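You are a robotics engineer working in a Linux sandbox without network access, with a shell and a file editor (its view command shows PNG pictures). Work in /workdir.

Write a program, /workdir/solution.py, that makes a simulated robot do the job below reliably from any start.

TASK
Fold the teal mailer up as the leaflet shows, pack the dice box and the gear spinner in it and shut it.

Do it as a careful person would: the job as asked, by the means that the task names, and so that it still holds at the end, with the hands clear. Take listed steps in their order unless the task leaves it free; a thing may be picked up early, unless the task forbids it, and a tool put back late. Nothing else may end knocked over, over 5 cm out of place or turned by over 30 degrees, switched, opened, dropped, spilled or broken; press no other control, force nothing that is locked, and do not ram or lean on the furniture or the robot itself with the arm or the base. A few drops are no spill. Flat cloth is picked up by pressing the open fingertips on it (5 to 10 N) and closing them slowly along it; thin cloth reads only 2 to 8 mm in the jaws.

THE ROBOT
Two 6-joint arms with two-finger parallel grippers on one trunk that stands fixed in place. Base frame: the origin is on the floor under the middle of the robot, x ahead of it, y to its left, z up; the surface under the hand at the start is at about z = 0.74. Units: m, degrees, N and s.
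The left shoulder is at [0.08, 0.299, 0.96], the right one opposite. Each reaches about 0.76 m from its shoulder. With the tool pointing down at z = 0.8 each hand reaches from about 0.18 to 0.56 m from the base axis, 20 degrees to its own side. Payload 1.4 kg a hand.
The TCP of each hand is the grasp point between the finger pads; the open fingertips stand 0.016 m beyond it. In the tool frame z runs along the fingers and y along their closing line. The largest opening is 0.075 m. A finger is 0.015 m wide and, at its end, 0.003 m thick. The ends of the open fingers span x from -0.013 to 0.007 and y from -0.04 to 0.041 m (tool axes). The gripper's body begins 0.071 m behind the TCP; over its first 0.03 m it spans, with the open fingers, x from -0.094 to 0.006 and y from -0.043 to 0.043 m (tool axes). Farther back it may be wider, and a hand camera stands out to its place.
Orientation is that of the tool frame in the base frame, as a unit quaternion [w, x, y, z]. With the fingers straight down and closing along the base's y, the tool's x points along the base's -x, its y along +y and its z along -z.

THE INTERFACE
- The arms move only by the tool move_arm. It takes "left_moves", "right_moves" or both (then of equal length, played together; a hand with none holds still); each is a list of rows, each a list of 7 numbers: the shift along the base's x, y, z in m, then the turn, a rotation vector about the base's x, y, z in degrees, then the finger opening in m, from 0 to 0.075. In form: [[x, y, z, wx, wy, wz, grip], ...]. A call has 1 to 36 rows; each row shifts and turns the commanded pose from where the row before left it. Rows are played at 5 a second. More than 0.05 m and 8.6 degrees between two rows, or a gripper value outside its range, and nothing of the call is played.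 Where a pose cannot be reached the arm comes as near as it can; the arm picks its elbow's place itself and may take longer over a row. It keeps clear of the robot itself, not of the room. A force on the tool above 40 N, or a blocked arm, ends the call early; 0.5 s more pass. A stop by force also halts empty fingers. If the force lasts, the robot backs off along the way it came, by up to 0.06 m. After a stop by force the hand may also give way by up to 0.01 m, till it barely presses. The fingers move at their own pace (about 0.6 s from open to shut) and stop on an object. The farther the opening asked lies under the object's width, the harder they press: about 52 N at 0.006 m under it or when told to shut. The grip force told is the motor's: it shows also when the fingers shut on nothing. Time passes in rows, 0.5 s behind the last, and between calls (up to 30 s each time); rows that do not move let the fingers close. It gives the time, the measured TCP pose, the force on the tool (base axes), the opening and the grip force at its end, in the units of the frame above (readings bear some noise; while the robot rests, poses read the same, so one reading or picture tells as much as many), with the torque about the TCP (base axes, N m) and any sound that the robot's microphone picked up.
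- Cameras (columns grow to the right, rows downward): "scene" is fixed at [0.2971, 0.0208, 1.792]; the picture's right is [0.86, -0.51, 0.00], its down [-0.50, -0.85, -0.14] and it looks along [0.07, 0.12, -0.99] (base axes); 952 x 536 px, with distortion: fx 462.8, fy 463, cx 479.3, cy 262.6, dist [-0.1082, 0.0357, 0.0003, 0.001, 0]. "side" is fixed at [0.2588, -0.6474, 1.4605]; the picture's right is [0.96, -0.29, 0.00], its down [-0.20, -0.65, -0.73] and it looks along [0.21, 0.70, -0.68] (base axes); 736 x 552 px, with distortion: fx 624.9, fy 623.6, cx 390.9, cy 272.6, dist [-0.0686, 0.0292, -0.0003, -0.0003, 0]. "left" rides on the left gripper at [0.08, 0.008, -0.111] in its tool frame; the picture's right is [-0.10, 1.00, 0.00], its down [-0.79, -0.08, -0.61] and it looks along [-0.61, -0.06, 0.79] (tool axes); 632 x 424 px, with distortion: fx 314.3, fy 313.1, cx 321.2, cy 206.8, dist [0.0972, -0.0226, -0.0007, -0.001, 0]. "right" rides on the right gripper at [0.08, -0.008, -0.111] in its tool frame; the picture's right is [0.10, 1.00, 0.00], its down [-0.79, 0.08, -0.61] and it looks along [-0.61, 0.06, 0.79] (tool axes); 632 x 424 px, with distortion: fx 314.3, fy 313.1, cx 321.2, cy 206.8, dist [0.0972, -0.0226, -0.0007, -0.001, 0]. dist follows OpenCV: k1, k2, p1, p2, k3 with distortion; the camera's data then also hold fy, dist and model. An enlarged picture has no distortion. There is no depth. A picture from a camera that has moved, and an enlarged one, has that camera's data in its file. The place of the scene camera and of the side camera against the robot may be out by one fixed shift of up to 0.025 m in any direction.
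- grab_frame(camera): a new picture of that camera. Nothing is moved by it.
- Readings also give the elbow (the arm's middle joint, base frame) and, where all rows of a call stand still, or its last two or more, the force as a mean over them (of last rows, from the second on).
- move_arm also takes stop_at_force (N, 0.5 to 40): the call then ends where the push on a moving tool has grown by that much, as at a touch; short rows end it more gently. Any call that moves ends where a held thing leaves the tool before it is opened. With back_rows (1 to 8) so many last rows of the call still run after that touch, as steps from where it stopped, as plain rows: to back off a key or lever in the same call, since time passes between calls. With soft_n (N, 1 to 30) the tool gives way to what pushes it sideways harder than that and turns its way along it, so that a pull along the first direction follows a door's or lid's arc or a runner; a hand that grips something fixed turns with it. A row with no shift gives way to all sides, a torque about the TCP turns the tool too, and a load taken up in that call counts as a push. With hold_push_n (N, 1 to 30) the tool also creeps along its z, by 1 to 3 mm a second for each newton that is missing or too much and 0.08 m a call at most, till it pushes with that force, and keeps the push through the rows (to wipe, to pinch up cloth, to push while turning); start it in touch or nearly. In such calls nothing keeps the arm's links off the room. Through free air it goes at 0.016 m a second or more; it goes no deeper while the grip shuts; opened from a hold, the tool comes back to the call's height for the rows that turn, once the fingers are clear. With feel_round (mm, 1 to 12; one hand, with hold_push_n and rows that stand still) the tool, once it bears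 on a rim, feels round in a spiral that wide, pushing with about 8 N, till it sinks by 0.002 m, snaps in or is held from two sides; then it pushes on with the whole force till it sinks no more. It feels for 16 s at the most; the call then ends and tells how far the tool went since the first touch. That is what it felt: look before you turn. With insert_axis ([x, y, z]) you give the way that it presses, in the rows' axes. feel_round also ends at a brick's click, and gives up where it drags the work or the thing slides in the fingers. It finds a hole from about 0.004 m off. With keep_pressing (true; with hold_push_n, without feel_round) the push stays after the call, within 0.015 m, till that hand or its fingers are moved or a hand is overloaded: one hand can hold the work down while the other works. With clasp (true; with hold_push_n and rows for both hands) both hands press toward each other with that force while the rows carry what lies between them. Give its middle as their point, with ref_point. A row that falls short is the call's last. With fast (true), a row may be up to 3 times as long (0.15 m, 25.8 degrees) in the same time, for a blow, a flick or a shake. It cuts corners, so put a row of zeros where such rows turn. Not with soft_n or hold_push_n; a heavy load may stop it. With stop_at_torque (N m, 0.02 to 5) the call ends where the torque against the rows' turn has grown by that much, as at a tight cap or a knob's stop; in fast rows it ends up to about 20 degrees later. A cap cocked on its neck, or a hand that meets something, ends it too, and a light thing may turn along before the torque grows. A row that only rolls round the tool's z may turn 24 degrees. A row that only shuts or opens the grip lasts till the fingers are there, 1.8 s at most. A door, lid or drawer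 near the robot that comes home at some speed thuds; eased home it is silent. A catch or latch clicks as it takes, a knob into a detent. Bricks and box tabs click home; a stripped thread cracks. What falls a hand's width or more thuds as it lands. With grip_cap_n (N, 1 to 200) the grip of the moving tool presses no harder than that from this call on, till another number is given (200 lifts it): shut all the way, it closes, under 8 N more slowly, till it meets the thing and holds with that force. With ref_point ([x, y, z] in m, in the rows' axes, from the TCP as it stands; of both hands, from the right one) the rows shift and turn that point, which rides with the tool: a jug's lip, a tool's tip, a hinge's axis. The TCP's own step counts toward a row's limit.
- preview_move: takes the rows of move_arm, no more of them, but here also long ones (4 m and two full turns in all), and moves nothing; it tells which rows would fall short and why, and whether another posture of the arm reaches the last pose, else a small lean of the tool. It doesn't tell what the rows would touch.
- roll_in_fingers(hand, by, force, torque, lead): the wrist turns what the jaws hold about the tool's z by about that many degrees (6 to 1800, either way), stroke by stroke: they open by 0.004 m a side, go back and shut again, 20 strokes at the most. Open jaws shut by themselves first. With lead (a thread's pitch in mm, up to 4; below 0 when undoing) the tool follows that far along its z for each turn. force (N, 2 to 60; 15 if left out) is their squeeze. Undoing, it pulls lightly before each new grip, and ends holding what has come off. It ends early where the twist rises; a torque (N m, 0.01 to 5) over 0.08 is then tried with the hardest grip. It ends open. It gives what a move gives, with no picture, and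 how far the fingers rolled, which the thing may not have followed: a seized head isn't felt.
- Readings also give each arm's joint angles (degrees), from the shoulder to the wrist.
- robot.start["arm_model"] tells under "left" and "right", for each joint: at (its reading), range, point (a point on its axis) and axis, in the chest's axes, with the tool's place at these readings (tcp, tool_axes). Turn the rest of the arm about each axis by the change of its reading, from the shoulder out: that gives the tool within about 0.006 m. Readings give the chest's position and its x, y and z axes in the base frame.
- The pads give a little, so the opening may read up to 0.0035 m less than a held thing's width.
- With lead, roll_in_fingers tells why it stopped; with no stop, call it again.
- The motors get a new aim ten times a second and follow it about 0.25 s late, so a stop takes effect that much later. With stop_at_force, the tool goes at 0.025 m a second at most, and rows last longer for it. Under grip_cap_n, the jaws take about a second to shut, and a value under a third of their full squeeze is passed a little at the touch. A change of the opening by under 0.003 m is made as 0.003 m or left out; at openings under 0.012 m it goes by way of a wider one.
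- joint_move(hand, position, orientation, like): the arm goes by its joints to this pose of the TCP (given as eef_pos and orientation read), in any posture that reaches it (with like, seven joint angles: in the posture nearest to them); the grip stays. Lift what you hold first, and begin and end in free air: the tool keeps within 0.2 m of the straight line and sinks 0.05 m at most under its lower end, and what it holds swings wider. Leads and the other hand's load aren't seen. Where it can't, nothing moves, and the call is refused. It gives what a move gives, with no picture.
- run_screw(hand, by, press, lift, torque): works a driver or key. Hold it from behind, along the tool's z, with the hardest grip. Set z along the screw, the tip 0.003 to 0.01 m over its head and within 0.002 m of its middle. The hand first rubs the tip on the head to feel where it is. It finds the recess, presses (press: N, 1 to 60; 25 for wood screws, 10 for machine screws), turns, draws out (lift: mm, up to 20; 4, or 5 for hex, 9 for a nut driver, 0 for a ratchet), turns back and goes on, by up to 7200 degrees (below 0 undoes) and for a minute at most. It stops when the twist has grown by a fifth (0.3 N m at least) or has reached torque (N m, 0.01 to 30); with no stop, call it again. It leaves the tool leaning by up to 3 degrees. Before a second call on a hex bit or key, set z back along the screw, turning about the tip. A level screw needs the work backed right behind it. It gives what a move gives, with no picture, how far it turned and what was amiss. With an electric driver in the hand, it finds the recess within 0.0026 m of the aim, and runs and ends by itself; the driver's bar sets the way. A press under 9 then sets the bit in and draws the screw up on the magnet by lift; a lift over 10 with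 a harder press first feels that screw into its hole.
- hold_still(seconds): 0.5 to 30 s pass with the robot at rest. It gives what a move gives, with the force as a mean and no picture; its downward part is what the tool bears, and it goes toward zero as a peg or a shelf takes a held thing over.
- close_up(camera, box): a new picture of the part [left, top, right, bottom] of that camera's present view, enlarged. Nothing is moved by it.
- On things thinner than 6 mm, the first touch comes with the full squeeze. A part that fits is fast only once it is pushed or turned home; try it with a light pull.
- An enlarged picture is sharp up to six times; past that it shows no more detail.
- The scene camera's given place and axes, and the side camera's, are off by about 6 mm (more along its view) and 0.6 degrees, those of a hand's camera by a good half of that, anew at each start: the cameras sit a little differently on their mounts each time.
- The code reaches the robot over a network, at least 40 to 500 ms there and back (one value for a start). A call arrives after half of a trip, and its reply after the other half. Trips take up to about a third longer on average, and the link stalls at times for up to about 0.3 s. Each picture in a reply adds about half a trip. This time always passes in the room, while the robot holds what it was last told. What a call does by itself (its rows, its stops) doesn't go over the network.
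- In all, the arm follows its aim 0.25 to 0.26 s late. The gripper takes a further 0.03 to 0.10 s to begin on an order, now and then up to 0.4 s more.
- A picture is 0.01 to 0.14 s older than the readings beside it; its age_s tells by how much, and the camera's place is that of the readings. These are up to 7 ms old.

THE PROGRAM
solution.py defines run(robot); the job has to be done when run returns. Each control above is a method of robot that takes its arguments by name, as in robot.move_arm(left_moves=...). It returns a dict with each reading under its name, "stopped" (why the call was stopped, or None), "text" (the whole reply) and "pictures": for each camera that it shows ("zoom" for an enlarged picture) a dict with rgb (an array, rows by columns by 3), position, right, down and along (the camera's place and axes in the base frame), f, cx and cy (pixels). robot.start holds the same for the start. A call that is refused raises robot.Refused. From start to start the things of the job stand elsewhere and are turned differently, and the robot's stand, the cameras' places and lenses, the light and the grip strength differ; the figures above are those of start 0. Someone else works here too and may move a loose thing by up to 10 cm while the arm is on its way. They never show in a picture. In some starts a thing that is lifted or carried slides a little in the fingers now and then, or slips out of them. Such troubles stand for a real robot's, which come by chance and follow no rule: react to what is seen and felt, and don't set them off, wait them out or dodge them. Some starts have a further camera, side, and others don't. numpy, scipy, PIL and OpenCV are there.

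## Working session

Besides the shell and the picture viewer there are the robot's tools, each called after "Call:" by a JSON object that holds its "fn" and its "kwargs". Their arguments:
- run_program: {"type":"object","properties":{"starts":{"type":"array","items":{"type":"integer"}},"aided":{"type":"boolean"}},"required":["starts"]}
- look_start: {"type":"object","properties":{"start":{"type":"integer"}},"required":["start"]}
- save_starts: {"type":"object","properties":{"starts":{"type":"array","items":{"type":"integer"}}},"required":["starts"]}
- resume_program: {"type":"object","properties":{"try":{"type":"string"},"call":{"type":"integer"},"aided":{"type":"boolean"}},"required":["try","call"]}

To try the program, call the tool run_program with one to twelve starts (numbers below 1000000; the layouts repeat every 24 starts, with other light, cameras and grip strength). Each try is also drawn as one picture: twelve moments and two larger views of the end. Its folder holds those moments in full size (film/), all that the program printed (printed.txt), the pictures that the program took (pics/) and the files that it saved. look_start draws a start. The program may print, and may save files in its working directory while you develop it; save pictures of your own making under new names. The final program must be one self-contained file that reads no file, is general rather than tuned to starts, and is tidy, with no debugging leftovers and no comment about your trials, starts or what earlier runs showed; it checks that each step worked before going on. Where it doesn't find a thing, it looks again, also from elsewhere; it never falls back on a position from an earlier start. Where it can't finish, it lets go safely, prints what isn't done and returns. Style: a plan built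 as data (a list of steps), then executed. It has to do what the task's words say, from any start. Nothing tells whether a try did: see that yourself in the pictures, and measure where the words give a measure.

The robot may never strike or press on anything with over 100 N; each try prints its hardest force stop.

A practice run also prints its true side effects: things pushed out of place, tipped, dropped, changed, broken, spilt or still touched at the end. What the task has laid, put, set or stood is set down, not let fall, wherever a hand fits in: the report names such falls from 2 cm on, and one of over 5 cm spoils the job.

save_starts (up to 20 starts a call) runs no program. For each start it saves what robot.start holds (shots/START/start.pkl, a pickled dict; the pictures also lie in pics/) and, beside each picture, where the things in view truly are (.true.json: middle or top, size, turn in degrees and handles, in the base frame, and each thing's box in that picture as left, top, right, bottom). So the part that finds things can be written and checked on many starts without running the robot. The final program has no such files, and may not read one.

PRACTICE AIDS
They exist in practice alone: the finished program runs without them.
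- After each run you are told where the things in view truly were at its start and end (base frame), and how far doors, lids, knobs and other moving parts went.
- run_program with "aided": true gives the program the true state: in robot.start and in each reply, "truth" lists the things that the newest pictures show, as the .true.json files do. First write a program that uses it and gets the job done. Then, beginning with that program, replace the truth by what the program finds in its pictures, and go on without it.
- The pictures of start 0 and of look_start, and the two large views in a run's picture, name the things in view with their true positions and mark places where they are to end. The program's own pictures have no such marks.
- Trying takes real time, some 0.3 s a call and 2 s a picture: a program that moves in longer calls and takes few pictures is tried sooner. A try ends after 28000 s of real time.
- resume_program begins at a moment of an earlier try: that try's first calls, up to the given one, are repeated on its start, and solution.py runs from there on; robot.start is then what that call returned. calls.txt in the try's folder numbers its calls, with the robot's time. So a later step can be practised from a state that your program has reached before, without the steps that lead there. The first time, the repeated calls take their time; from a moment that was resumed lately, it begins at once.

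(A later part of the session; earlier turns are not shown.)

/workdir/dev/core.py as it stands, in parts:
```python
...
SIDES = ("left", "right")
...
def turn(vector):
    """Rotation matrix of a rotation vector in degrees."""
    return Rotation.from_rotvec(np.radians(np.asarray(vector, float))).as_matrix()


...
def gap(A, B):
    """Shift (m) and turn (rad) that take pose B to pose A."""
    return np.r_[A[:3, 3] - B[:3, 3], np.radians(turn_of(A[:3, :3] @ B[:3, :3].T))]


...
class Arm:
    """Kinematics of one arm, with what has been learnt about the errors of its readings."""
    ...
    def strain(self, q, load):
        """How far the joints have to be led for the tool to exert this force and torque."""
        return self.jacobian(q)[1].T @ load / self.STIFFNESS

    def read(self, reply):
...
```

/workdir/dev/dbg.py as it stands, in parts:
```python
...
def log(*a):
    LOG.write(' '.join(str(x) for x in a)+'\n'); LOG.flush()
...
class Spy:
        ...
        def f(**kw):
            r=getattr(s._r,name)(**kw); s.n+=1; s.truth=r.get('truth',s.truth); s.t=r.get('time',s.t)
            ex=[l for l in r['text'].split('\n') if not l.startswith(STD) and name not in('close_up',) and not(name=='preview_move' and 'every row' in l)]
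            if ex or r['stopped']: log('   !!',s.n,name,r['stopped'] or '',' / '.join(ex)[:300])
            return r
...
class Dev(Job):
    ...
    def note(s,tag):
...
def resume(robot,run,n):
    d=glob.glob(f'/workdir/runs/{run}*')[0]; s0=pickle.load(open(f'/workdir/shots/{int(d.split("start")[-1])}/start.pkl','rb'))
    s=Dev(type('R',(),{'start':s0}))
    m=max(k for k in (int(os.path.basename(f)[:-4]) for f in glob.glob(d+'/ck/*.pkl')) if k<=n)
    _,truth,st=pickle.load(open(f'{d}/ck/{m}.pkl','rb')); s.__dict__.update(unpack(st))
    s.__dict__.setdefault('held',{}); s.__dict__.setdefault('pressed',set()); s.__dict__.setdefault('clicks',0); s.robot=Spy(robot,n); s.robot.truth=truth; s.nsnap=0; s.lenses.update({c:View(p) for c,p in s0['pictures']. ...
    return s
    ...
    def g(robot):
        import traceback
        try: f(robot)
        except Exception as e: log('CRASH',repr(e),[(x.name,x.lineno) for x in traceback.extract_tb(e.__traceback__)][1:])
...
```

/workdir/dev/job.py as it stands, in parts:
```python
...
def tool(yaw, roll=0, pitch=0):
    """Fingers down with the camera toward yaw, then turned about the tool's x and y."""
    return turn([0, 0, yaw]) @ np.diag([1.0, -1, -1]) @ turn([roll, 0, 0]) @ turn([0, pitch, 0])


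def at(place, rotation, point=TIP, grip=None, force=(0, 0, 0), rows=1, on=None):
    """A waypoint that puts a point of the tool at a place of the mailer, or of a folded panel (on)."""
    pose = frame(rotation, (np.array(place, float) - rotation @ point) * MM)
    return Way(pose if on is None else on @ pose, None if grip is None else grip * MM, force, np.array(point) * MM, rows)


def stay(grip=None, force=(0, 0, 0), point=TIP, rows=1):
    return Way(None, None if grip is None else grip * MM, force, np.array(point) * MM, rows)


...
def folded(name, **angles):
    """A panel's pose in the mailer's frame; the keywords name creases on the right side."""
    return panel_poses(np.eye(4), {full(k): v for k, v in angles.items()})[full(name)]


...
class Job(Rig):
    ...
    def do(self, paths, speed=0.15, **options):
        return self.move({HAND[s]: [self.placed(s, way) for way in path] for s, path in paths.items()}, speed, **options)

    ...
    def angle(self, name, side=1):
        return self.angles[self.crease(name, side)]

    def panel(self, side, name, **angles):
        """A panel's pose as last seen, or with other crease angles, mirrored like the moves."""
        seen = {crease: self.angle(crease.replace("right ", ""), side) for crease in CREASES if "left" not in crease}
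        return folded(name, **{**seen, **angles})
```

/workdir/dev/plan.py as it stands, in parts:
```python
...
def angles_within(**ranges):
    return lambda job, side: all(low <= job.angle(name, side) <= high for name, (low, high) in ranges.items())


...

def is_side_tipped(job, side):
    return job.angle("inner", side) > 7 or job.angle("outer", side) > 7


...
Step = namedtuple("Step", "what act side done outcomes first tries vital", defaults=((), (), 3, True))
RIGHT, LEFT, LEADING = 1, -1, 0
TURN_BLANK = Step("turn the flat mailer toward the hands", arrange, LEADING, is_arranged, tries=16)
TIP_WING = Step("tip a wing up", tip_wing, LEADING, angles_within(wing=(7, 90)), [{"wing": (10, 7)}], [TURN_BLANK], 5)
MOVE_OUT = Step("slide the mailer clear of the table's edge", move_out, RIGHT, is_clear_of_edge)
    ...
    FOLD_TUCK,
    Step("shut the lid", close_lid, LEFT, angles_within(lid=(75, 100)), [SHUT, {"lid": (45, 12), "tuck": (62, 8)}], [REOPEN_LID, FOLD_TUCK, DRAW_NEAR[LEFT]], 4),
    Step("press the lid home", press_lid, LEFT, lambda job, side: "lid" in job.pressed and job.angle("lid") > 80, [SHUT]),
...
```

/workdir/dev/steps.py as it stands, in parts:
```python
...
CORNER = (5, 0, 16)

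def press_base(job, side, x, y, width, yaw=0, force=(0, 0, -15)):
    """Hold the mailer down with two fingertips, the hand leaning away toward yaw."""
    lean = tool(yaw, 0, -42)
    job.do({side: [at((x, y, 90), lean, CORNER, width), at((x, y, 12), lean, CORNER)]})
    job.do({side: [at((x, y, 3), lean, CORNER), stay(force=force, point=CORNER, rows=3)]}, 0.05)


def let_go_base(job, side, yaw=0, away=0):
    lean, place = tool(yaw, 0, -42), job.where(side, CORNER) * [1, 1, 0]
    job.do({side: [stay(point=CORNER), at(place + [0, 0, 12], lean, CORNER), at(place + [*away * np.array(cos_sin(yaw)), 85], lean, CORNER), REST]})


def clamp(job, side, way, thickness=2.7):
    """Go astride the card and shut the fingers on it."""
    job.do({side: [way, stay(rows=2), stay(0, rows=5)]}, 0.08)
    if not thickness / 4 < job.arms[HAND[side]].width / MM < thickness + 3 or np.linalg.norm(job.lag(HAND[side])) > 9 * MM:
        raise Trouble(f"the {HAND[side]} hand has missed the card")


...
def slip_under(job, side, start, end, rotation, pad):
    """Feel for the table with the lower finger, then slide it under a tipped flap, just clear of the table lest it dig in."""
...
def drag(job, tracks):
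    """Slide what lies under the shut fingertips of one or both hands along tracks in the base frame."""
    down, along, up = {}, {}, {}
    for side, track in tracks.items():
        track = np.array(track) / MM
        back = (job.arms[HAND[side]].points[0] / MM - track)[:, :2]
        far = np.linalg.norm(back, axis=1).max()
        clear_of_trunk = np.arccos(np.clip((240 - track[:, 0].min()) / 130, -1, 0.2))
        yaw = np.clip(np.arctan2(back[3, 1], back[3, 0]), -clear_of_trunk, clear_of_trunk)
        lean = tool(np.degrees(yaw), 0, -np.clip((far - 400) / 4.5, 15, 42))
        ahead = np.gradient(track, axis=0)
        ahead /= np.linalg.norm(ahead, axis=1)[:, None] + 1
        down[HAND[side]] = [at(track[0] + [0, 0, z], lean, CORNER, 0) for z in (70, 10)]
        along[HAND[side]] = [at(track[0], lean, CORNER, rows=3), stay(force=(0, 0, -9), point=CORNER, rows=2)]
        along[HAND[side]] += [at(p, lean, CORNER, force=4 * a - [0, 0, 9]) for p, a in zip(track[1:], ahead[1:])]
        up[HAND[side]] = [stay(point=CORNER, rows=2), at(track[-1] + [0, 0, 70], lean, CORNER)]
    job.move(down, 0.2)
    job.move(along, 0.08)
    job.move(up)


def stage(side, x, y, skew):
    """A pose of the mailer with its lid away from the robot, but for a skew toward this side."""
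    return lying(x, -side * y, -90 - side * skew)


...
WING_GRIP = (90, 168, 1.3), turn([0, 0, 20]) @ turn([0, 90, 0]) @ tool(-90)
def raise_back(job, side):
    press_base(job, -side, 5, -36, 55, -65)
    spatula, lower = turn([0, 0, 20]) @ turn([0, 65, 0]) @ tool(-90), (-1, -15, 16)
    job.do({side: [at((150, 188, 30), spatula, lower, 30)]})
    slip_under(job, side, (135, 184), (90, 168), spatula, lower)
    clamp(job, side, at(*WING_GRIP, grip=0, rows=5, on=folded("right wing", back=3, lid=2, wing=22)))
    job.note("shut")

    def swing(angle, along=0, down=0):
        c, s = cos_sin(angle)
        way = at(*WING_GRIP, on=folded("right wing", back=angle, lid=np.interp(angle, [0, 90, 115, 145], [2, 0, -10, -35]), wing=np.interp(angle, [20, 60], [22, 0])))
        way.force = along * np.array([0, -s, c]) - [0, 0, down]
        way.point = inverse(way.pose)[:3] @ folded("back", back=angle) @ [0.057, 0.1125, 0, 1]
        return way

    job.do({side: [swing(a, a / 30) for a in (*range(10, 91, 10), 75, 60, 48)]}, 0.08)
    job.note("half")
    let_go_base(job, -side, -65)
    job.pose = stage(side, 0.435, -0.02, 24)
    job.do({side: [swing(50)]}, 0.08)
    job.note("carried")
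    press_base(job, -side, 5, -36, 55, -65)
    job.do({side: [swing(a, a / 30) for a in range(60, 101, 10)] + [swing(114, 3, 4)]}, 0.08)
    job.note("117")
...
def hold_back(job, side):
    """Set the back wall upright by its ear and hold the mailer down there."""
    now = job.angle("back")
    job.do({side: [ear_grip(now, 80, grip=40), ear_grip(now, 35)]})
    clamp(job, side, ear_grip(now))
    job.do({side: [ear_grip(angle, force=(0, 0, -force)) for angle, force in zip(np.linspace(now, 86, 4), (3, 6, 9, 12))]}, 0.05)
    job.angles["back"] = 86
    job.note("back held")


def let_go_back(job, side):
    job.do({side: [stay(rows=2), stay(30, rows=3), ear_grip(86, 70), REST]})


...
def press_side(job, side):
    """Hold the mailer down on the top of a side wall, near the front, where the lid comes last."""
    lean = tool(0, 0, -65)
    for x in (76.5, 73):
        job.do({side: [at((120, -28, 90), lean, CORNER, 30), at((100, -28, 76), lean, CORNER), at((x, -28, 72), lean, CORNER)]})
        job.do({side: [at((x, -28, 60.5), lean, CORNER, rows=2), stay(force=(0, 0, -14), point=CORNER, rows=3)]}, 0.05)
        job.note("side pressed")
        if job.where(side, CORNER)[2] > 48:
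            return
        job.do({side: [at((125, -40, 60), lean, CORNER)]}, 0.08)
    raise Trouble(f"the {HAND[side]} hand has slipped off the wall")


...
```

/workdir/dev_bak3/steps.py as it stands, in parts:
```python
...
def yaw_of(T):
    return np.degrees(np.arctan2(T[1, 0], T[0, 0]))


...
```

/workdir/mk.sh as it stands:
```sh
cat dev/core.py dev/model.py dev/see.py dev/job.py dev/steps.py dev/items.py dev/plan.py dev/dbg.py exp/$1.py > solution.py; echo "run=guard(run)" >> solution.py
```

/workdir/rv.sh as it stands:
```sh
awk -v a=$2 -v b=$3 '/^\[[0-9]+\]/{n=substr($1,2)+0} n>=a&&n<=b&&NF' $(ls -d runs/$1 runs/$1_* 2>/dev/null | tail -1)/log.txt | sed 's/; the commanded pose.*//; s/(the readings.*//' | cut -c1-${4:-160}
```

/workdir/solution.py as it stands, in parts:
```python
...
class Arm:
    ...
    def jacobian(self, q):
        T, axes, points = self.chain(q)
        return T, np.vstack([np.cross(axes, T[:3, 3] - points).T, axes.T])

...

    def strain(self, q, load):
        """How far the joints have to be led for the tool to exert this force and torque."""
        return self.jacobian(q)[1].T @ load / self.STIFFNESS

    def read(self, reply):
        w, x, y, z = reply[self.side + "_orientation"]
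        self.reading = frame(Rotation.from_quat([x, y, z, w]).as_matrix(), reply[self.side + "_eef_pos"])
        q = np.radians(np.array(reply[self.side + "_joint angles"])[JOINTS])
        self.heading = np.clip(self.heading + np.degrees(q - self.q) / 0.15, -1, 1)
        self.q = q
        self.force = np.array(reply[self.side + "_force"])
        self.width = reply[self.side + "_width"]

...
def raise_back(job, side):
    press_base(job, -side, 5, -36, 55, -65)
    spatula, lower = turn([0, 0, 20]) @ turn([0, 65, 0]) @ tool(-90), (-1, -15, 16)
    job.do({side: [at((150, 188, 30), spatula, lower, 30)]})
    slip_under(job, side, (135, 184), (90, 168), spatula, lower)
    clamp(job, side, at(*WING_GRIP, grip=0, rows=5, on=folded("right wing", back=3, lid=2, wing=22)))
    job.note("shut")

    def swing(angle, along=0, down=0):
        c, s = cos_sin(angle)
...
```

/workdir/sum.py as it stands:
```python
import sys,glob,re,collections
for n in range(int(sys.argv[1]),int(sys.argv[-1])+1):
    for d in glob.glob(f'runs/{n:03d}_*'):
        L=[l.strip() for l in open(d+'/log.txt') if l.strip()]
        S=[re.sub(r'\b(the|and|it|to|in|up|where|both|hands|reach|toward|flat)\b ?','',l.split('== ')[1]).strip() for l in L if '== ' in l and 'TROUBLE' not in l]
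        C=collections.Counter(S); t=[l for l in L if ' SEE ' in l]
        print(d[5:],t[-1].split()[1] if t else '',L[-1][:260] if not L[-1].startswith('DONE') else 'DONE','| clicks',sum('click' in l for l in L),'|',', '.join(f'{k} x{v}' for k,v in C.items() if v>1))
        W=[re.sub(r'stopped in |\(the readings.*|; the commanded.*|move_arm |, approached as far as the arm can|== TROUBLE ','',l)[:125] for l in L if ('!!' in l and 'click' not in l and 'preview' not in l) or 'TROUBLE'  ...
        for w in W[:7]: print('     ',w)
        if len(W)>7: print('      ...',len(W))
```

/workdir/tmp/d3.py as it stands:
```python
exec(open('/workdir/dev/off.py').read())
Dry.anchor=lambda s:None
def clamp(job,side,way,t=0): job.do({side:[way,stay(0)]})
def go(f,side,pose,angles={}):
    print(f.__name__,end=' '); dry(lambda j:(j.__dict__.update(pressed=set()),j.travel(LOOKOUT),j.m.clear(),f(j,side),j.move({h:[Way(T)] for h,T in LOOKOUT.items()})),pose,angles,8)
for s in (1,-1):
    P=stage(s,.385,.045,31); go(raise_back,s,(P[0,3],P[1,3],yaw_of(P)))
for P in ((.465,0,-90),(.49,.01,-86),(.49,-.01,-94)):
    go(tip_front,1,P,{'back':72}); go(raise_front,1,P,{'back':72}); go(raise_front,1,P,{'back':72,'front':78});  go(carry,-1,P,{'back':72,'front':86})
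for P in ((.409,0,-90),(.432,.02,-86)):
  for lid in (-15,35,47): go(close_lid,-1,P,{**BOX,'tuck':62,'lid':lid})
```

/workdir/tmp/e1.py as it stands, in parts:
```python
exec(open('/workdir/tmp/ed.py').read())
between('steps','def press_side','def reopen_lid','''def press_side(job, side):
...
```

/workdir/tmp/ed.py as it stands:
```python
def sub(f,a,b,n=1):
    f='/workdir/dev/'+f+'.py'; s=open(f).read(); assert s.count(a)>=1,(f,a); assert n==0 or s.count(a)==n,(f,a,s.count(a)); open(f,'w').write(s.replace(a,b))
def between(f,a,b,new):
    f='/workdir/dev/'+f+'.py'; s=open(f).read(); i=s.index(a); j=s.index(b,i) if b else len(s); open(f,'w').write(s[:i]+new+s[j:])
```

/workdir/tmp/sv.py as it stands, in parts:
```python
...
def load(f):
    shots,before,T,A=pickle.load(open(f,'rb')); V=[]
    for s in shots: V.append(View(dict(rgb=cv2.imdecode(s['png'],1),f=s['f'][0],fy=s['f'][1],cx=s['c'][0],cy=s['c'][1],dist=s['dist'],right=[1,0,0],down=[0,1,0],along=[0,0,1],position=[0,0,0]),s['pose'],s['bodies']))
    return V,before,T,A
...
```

```bash
cd /workdir; sh rv.sh 069_start19 196 246 150; sh rv.sh 069_start22 120 134 150;  grep -h "passed its limit" runs/06[2-9]*/log.txt | grep -c '!!'; for f in runs/06[2489]*/log.txt; do awk -v f=${f:5:11} '/== [a-z]/{s=$0} /^\[.*s [a-z]/{t=$3} /!!.*passed its limit/{print f, s, "after", t, $2, $7, $8}' $f; done | cut -c1-140
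```

```text
[197] 272s over: lw=2 lid=-22 back=134 | d-1,-9,-4 L(89,-19,95) F(-1,-1,9) w2
[198] 274s back: lid=-4 back=84 lo=1 | d-6,-6,-4[(2, 1)] L(92,67,114) F(-1,-3,0) w2
[199] 276s there:  | d-4,1,-3[(2, 1)]
[200] 280s done: lw=5 | d-5,0,-2
[204] 282s SEE 450,5,-92 ERR(-1.5,2.5,0.4) back=84(-10) lid=-5
[204] == slide the mailer clear of the table's edge
   !! 206 move_arm stopped in row 6 (left hand): the force on the tool passed its limit at 40 N 
[206] == TROUBLE stopped in row 6 (left hand): the force on the tool passed its limit at 40 N 
[216] 304s SEE 450,5,-92 ERR(-2.2,-0.1,0.4) back=74
[216] == slide the mailer clear of the table's edge
[223] 316s SEE 483,-48,-95 ERR(-2.1,1.3,0.5) back=70 lid=-8
[223] == tip the front wall up
[232] 335s SEE 480,-47,-95 ERR(-2.5,0.5,0.5) front=10
[232] == fold the front wall up
[237] 347s table at 0.8: back=70 front=10 lo=0 lid=-8 | d0,2,0 R(24,-114,9) F(0,-1,7) w26 L(12,18,-1) F(3,4,19) w0
[238] 348s under [  27.5 -106.     1.3]:  | d0,2,0 R(24,-97,10) F(1,-2,0) w26
20>15 f2.0 r51; 33>27 f2.6 r50; 45>42 f3.5 r49; 60>56 f4.0 r48; 74>74 f4.6 r48; 92>92 f4.6 r48; 110>111 f4.6 r49; 129>128 f4.5 r48; 144>138 f4.7 r48; 
[121] 131s SEE 376,50,-62 
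[121] == tip a wing up
[130] 151s SEE 375,51,-62 lw=13
[130] == fold the back wall up
   !! 132 move_arm stopped in row 3 (right hand): the force on the tool passed its limit at 40 N 
[133] == TROUBLE stopped in row 3 (right hand): the force on the tool passed its limit at 40 N 
11
062_start12 [315] == fold the right wall up and roll it in after rest: 329 10 (right
062_start7/ [295] == fold the right wall up and roll it in after rest: 309 10 (right
062_start8/ [121] == turn the flat mailer toward the hands after down: 123 3 (right
064_start15 [414] == fold the right wall up and roll it in after rolled260: 436 5 (right
064_start18 [170] == fold the back wall up after down: 172 3 (left
068_start19 [154] == turn the flat mailer toward the hands after down: 156 5 (right
069_start19 [204] == slide the mailer clear of the table's edge after slide 206 6 (left
069_start19 [575] == open the half shut lid again after side 578 15 (left
069_start19 [589] == open the half shut lid again after side 592 15 (left
069_start19 [603] == open the half shut lid again after side 606 16 (left
069_start22 [130] == fold the back wall up after down: 132 3 (right
```

```bash
cd /workdir; cat > tmp/e.py <<'E'
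exec(open('tmp/ed.py').read())
between('steps','def press_base','def let_go_base','''def bear_down(job, side, landing, force):
    """Land softly and then build up a force, the last of it in one row, which the robot does not take for a blocked arm."""
    job.do({side: [landing, *(stay(force=share * np.array(force), point=CORNER, rows=2) for share in (0.2, 0.7))]}, 0.05)
    job.do({side: [stay(force=force, point=CORNER)]})


def press_base(job, side, x, y, width, yaw=0, force=(0, 0, -15)):
    """Hold the mailer down with two fingertips, the hand leaning away toward yaw."""
    lean = tool(yaw, 0, -42)
    job.do({side: [at((x, y, 90), lean, CORNER, width), at((x, y, 12), lean, CORNER)]})
    bear_down(job, side, at((x, y, 3), lean, CORNER), force)


''')
sub('steps','''        job.do({side: [at((x, -28, 60.5), lean, CORNER, rows=2), stay(force=(0, 0, -14), point=CORNER, rows=3)]}, 0.05)
''','''        bear_down(job, side, at((x, -28, 60.5), lean, CORNER, rows=2), (0, 0, -14))
''')
sub('steps','''[at(track[0], lean, CORNER, rows=3), stay(force=(0, 0, -9), point=CORNER, rows=2)]''','''[at(track[0], lean, CORNER, rows=3), *(stay(force=(0, 0, -force), point=CORNER, rows=2) for force in (2.5, 9))]''')
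between('steps','''    spatula, lower = turn([0, 0, 20])''','''    job.note("shut")

    def swing''','''    now = job.angle("back")
    if now < 10:
        spatula, lower = turn([0, 0, 20]) @ turn([0, 65, 0]) @ tool(-90), (-1, -15, 16)
        job.do({side: [at((150, 188, 30), spatula, lower, 30)]})
        slip_under(job, side, (135, 184), (90, 168), spatula, lower)
        wing = folded("right wing", back=3, lid=2, wing=22)
    else:
        wing = job.panel(side, "wing", wing=np.interp(now, [20, 60], [22, job.angle("wing", side)]))
        job.do({side: [at((190, 205, 25), WING_GRIP[1], grip=50, on=wing), at((145, 188, 1.3), WING_GRIP[1], on=wing), at(*WING_GRIP, on=wing)]})
    clamp(job, side, at(*WING_GRIP, grip=0, rows=5, on=wing))
''')
sub('steps','''for a in (*range(10, 91, 10), 75, 60, 48)]}''','''for a in (*range(int(now) // 10 * 10 + 10, 91, 10), 75, 60, 48)]}''')
sub('plan','''TIP_WING = Step("tip a wing up", tip_wing, LEADING, angles_within(wing=(7, 90)),''','''TIP_WING = Step("tip a wing up", tip_wing, LEADING, is_wing_tipped,''')
sub('plan','''def is_side_tipped''','''def is_wing_tipped(job, side):
    return job.angle("wing", side) > 7 or job.angle("back") >= 10


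def is_side_tipped''')
sub('plan','angles_within(lid=(75, 100))','angles_within(lid=(75, 125))')
E
python3 tmp/e.py; grep -n "now) // 10" dev/steps.py; cat > tmp/d5.py <<'E'
exec(open('/workdir/tmp/d3.py').read().split('for s in')[0])
for s in (1,-1):
  for b in (0,12,32,55):
    P=stage(s,.385,.045,31); go(raise_back,s,(round(P[0,3],3),round(P[1,3],3),round(yaw_of(P))),{'back':b,'right wing':10,'left wing':10})
E
python3 tmp/d5.py 2>&1 | cut -c1-170| sed 's/np.float64//g'
```

```text
162:    job.do({side: [swing(a, a / 30) for a in (*range(int(now) // 10 * 10 + 10, 91, 10), 75, 60, 48)]}, 0.08)
raise_back ((0.385), (-0.045), -121)  
raise_back ((0.385), (-0.045), -121)  
raise_back ((0.385), (-0.045), -121)  
raise_back ((0.385), (-0.045), -121)  
raise_back ((0.385), (0.045), -59)  
raise_back ((0.385), (0.045), -59)  
raise_back ((0.385), (0.045), -59)  
raise_back ((0.385), (0.045), -59)  
```

```bash
cd /workdir; sed -i 's|range(int(now) // 10 \* 10 + 10, 91, 10)|range(10 + int(now / 10) * 10, 91, 10)|' dev/steps.py; cat > exp/g2.py <<'E'
def run(robot):
    j=resume(robot,'069_start23',246); go(j,'fold the back wall up')
E
sh mk.sh g2
```

```text
(no output)
```

Call:
{"fn": "resume_program", "kwargs": {"try": "069_start23", "call": 246, "aided": true}}

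```text
start 23: the program ran to its end; ended at 559 s after 123 calls; force stops 0; side effects: none; picture: runs/070_start23/film.png
truly, at the start (base frame, m): teal mailer middle [0.541, 0.095, 0.741], turned 103.0 degrees; dice box middle [0.408, -0.22, 0.749], turned -172.0 degrees; teal mailer inside top [0.537, 0.094, 0.743], turned 103.0 degrees; gear spinner middle [0.481, 0.411, 0.748], turned -167.0 degrees; teal mailer tuck flap middle [0.308, 0.041, 0.741], turned to -0.0 degrees (shut 90.0, open 0.0); teal mailer left lid wing middle [0.404, -0.034, 0.741], turned to 0.0 degrees (shut 90.0, open 0.0); teal mailer lid middle [0.383, 0.058, 0.741], turned to -0.0 degrees (shut 90.0, open 0.0); teal mailer left back ear middle [0.486, -0.023, 0.741], turned to 0.0 degrees (shut 90.0, open 0.0); teal mailer right lid wing middle [0.361, 0.15, 0.741], turned to 0.0 degrees (shut 90.0, open 0.0); teal mailer back wall middle [0.461, 0.076, 0.741], turned to -0.0 degrees (shut 90.0, open 0.0); teal mailer right back ear middle [0.439, 0.176, 0.741], turned to 0.0 degrees (shut 90.0, open 0.0); teal mailer left outer wall middle [0.567, -0.016, 0.741], turned to -0.0 degrees (shut 90.0, open 0.0); teal mailer left wall top middle [0.575, -0.049, 0.741], turned to -0.0 degrees (shut 90.0, open 0.0); teal mailer left inner wall middle [0.582, -0.081, 0.741], turned to -0.0 degrees (shut 90.0, open 0.0); teal mailer right outer wall middle [0.515, 0.206, 0.741], turned to -0.0 degrees (shut 90.0, open 0.0); teal mailer right inner wall middle [0.5, 0.271, 0.741], turned to -0.0 degrees (shut 90.0, open 0.0)
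truly, at the end (base frame, m): teal mailer middle [0.502, -0.049, 0.741], turned -96.0 degrees; dice box middle [0.431, -0.45, 0.749], turned -179.0 degrees; teal mailer inside top [0.506, -0.05, 0.743], turned -96.0 degrees; gear spinner middle [0.431, 0.461, 0.748], turned 179.0 degrees; teal mailer right lid wing middle [0.584, -0.152, 0.845], turned to 7.7 degrees (shut 90.0, open 0.0); teal mailer right front ear middle [0.412, -0.143, 0.747], turned to 0.6 degrees (shut 90.0, open 0.0); teal mailer right inner wall middle [0.484, -0.229, 0.742], turned to -0.0 degrees (shut 90.0, open 0.0); teal mailer right wall top middle [0.487, -0.196, 0.742], turned to 0.1 degrees (shut 90.0, open 0.0); teal mailer right outer wall middle [0.49, -0.163, 0.742], turned to 0.0 degrees (shut 90.0, open 0.0); teal mailer right back ear middle [0.553, -0.157, 0.769], turned to -1.2 degrees (shut 90.0, open 0.0); teal mailer tuck flap middle [0.632, -0.062, 0.911], turned to 0.2 degrees (shut 90.0, open 0.0); teal mailer lid middle [0.596, -0.059, 0.843], turned to -8.9 degrees (shut 90.0, open 0.0); teal mailer front wall middle [0.421, -0.041, 0.747], turned to 10.3 degrees (shut 90.0, open 0.0); teal mailer left front ear middle [0.432, 0.061, 0.747], turned to 0.5 degrees (shut 90.0, open 0.0); teal mailer left inner wall middle [0.52, 0.131, 0.742], turned to 0.1 degrees (shut 90.0, open 0.0); teal mailer left wall top middle [0.517, 0.098, 0.742], turned to 0.1 degrees (shut 90.0, open 0.0)
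truly, parts that move: teal mailer tuck flap turns from 90 (shut) to 0 (open) degrees: -0 at the start, -0 to 0.2 on the way, 0.2 at the end; teal mailer left lid wing turns from 90 (shut) to 0 (open) degrees: 0 at the start, 0 to 0.1 on the way, 0.1 at the end; teal mailer lid turns from 90 (shut) to 0 (open) degrees: -0 at the start, -24.2 to 2.7 on the way, -8.9 at the end; teal mailer left back ear turns from 90 (shut) to 0 (open) degrees: 0 at the start, -1.2 to 0.1 on the way, -1.2 at the end; teal mailer right lid wing turns from 90 (shut) to 0 (open) degrees: 0 at the start, -0.5 to 22.6 on the way, 7.7 at the end; teal mailer back wall turns from 90 (shut) to 0 (open) degrees: -0 at the start, -0 to 136.7 on the way, 70.8 at the end; teal mailer right back ear turns from 90 (shut) to 0 (open) degrees: 0 at the start, -2.9 to 0.1 on the way, -1.2 at the end; teal mailer left outer wall turns from 90 (shut) to 0 (open) degrees: -0 at the start, -0 to 0.9 on the way, 0 at the end
```

```bash
cd /workdir; python3 sum.py 70; sh rv.sh 070 246 320 150 | head -32
```

```text
070_start23 559s FAILED fold the front wall up | clicks 0 | fold back wall x2, turn mailer x2, fold front wall x3
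      !! 257 row 1 (left hand): the arm was blocked
      [258] row 1 (left hand): the arm was blocked
      !! 328 row 1 (left hand): the arm was blocked (hand on something outside)
      [329] row 1 (left hand): the arm was blocked (hand on something outside)
      !! 343 row 1 (left hand): the arm was blocked (hand on something outside)
      [344] row 1 (left hand): the arm was blocked (hand on something outside)
      !! 358 row 1 (left hand): the arm was blocked (hand on something outside)
      ... 8
[246] == fold the back wall up
[251] 335s shut: rw=19 lid=-4 back=35 | d2,0,0 R(89,148,67) F(0,-1,-2) w2 L(0,-30,9) F(1,3,13) w55
[252] 339s half: rw=6 back=52 | d3,-1,0[(1, 0)] R(90,125,93) F(0,-2,-1) w2
[254] 345s carried: lid=2 back=46 | d6,-6,1[(4, 2)] R(90,121,94) F(1,-2,0) w2 L(159,-42,129) F(0,-1,-1) w55
   !! 257 move_arm stopped in row 1 (left hand): the arm was blocked
[258] == TROUBLE stopped in row 1 (left hand): the arm was blocked
[268] 362s SEE 417,17,-121 back=37
[268] == turn the flat mailer toward the hands
[277] 376s SEE 379,-58,-117 back=33
[277] == turn the flat mailer toward the hands
[286] 389s SEE 382,-51,-118 
[286] == fold the back wall up
[291] 402s shut: rw=18 lid=-4 back=37 | d2,-1,0[(1, 0)] R(89,147,70) F(-1,-2,0) w2 L(0,-31,9) F(1,2,14) w55
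[292] 406s half: rw=6 lid=-3 back=52 | d2,-1,0 R(90,126,93) F(1,-1,1) w2
[294] 411s carried: lid=2 back=47 | d4,-4,1[(4, 2)] R(90,123,94) F(2,-3,1) w2 L(159,-55,128) F(1,-1,0) w55
[298] 419s 117: rw=0 back=109 lid=-4 | d4,-3,1 R(85,16,118) F(1,4,5) w2 L(1,-30,7) F(-1,1,13) w55
[299] 422s free: lid=-7 back=112 | d4,-4,1 R(85,13,117) F(2,3,6) w2
[301] 429s over: rbe=-3 lid=-24 back=137 | d4,-4,0[(1, 0)] R(84,-16,99) F(0,-1,10) w2
[302] 431s back: rw=3 rbe=-1 lid=-6 back=87 | d7,-1,3[(1, 0)] R(90,69,118) F(1,-2,0) w2
[303] 433s there:  | d6,0,3[(1, 0)]
[304] 437s done: lbe=-1 rw=8 | d7,0,2
[308] 439s SEE 450,-7,-88 back=86(-11) lid=-6
[308] == slide the mailer clear of the table's edge
[315] 457s SEE 480,-51,-95 back=72 lid=-9
[315] == tip the front wall up
```

```bash
cd /workdir; cat > tmp/lead.py <<'E'
exec(open('/workdir/dev/off.py').read())
import glob,re,pickle
def arm(d,n,h):
    A=Arm.__new__(Arm); A.__dict__.update(pickle.load(open(f'{d}/ck/{n}.pkl','rb'))[2]['arms'][h]['d']); return A
rows=[]
for d in sorted(glob.glob('runs/06[2489]_*')+glob.glob('runs/070_*')):
    txt=open(d+'/log.txt').read(); bl={int(n):(h,w) for n,h,w in re.findall(r'!! (\d+) move_arm stopped in row \d+ \((\w+) hand\): the arm was blocked(.*?)(?: \(the r|;|\n)',txt)}
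    st={int(n) for n in re.findall(r'!! (\d+) move_arm stopped',txt)}; last={}
    for n in sorted(int(f.split('/')[-1][:-4]) for f in glob.glob(d+'/ck/*.pkl')):
        for h in SIDES:
            A=arm(d,n,h); key=A.aim.tobytes(); same=last.get(h)==key; last[h]=key
            if same or np.abs(A.load).max()<10 or (n in st and n not in bl): continue
            qc=A.goal+A.push+A.strain(A.goal,A.load); g=gap(A.aim,A.reading)
            rows.append((np.linalg.norm(g[:3])*1000,np.degrees(np.linalg.norm(g[3:])),np.degrees(qc-A.q).round(1),np.linalg.norm(A.load[:3]),d[5:],n,h[0],'BLOCK'+bl[n][1][:6] if n in bl else '',A.force.round()))
P=lambda r:print(f'{r[0]:.0f}mm {r[1]:.1f}deg',r[2],f'{r[3]:.0f}N',*r[4:])
for r in [r for r in rows if r[7]][::2]+[r for r in rows if r[7]=='BLOCK']: P(r)
ok=[r for r in rows if not r[7]]; print(len(ok))
for k in (lambda r:r[0],lambda r:r[1],lambda r:abs(r[2][3]),lambda r:abs(r[2][1])):
    print('-'); [P(r) for r in sorted(ok,key=k)[-4:]]
E
python3 tmp/lead.py 2>&1 | tail -40
```

```text
151mm 26.2deg [ 0.7  8.1  5.9 10.5  8.2  0.9] 20N 068_start20 185 l BLOCK (hand [-0.  0.  1.]
157mm 27.3deg [ 0.7  8.8  4.4 12.4  7.7  1.1] 20N 069_start17 241 l BLOCK (hand [-0.  1. -0.]
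167mm 28.9deg [ 1.   9.4  4.6 12.9  8.7  1.2] 20N 069_start20 183 l BLOCK (hand [-3.  1.  1.]
167mm 28.7deg [ 0.8  9.5  4.6 12.8  8.4  1.1] 20N 069_start20 211 l BLOCK (hand [-1.  2.  2.]
158mm 26.6deg [ 0.9  9.   5.5 10.1  9.1  0.9] 20N 069_start22 197 l BLOCK (hand [-2.  1.  2.]
123mm 22.9deg [-0.3  5.1  3.3 14.2  0.6  0.7] 15N 069_start23 217 l BLOCK [0. 0. 1.]
155mm 27.0deg [ 0.7  8.2  4.9 12.2  7.3  1.4] 20N 070_start23 328 l BLOCK (hand [-1.  1.  0.]
153mm 26.1deg [ 0.6  8.3  4.8 11.4  7.5  1.1] 20N 070_start23 358 l BLOCK (hand [-1.  1. -1.]
123mm 22.9deg [-0.3  5.1  3.3 14.2  0.6  0.7] 15N 069_start23 217 l BLOCK [0. 0. 1.]
121mm 22.2deg [ 0.1  4.7  3.6 13.7  1.4  0.8] 15N 070_start23 257 l BLOCK [ 0. -0.  0.]
666
-
133mm 22.9deg [0.4 7.  4.7 9.7 6.1 1.1] 20N 069_start19 235 l  [ 5. -2. 19.]
134mm 22.4deg [0.6 8.  5.1 8.2 6.2 0.5] 20N 068_start21 183 l  [-2.  2. 25.]
140mm 24.1deg [0.3 7.4 5.5 9.9 6.8 0.6] 20N 068_start20 199 l  [ 5. -1. 21.]
143mm 22.6deg [0.6 8.7 5.5 7.2 6.6 0.6] 20N 069_start21 199 l  [ 0.  2. 23.]
-
131mm 22.6deg [0.6 7.5 4.4 9.6 5.7 0.4] 20N 068_start14 215 l  [ 2.  2. 21.]
143mm 22.6deg [0.6 8.7 5.5 7.2 6.6 0.6] 20N 069_start21 199 l  [ 0.  2. 23.]
133mm 22.9deg [0.4 7.  4.7 9.7 6.1 1.1] 20N 069_start19 235 l  [ 5. -2. 19.]
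140mm 24.1deg [0.3 7.4 5.5 9.9 6.8 0.6] 20N 068_start20 199 l  [ 5. -1. 21.]
-
112mm 22.0deg [-0.2  5.9  2.9 12.4  0.6  1.9] 14N 062_start11 572 l  [-3.  3. 19.]
110mm 20.0deg [-0.1  4.7  2.9 12.4  0.7 -0.4] 15N 069_start23 263 l  [ 2. -2. 15.]
109mm 20.4deg [-0.5  5.5  2.3 12.5  1.1 -0.1] 15N 068_start17 187 r  [ 2.  0. 15.]
111mm 20.5deg [-0.1  4.5  2.9 13.2  0.9 -0.4] 15N 070_start23 249 l  [ 2. -2. 12.]
-
140mm 24.1deg [0.3 7.4 5.5 9.9 6.8 0.6] 20N 068_start20 199 l  [ 5. -1. 21.]
131mm 22.6deg [0.6 7.5 4.4 9.6 5.7 0.4] 20N 068_start14 215 l  [ 2.  2. 21.]
134mm 22.4deg [0.6 8.  5.1 8.2 6.2 0.5] 20N 068_start21 183 l  [-2.  2. 25.]
143mm 22.6deg [0.6 8.7 5.5 7.2 6.6 0.6] 20N 069_start21 199 l  [ 0.  2. 23.]
```

```bash
cd /workdir; cat > tmp/e.py <<'E'
exec(open('tmp/ed.py').read())
between('steps','def bear_down','def press_base','''def bear_down(job, side, landing, force):
    """Land softly, then build up the force."""
    job.do({side: [landing, stay(force=0.2 * np.array(force), point=CORNER, rows=2), stay(force=force, point=CORNER, rows=3)]}, 0.05)


''')
between('core','    def strain(self','    def read(self','''    def strain(self, q, load):
        """How far the joints have to be led for the tool to exert this force and torque, short of what counts as a blocked arm."""
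        J = self.jacobian(q)[1]
        strain = J.T @ load / self.STIFFNESS
        return strain / max(1, np.degrees(np.abs(strain).max()) / 11, np.linalg.norm(J[:3] @ strain) / 0.125)

''')
sub('steps','press_base(job, -side, 5, -36, 55, -65)','press_base(job, -side, 5, -36, 55, -65, (0, 0, -12.5))',2)
E
python3 tmp/e.py; sh mk.sh g1; python3 -m py_compile solution.py
```

```text
(no output)
```

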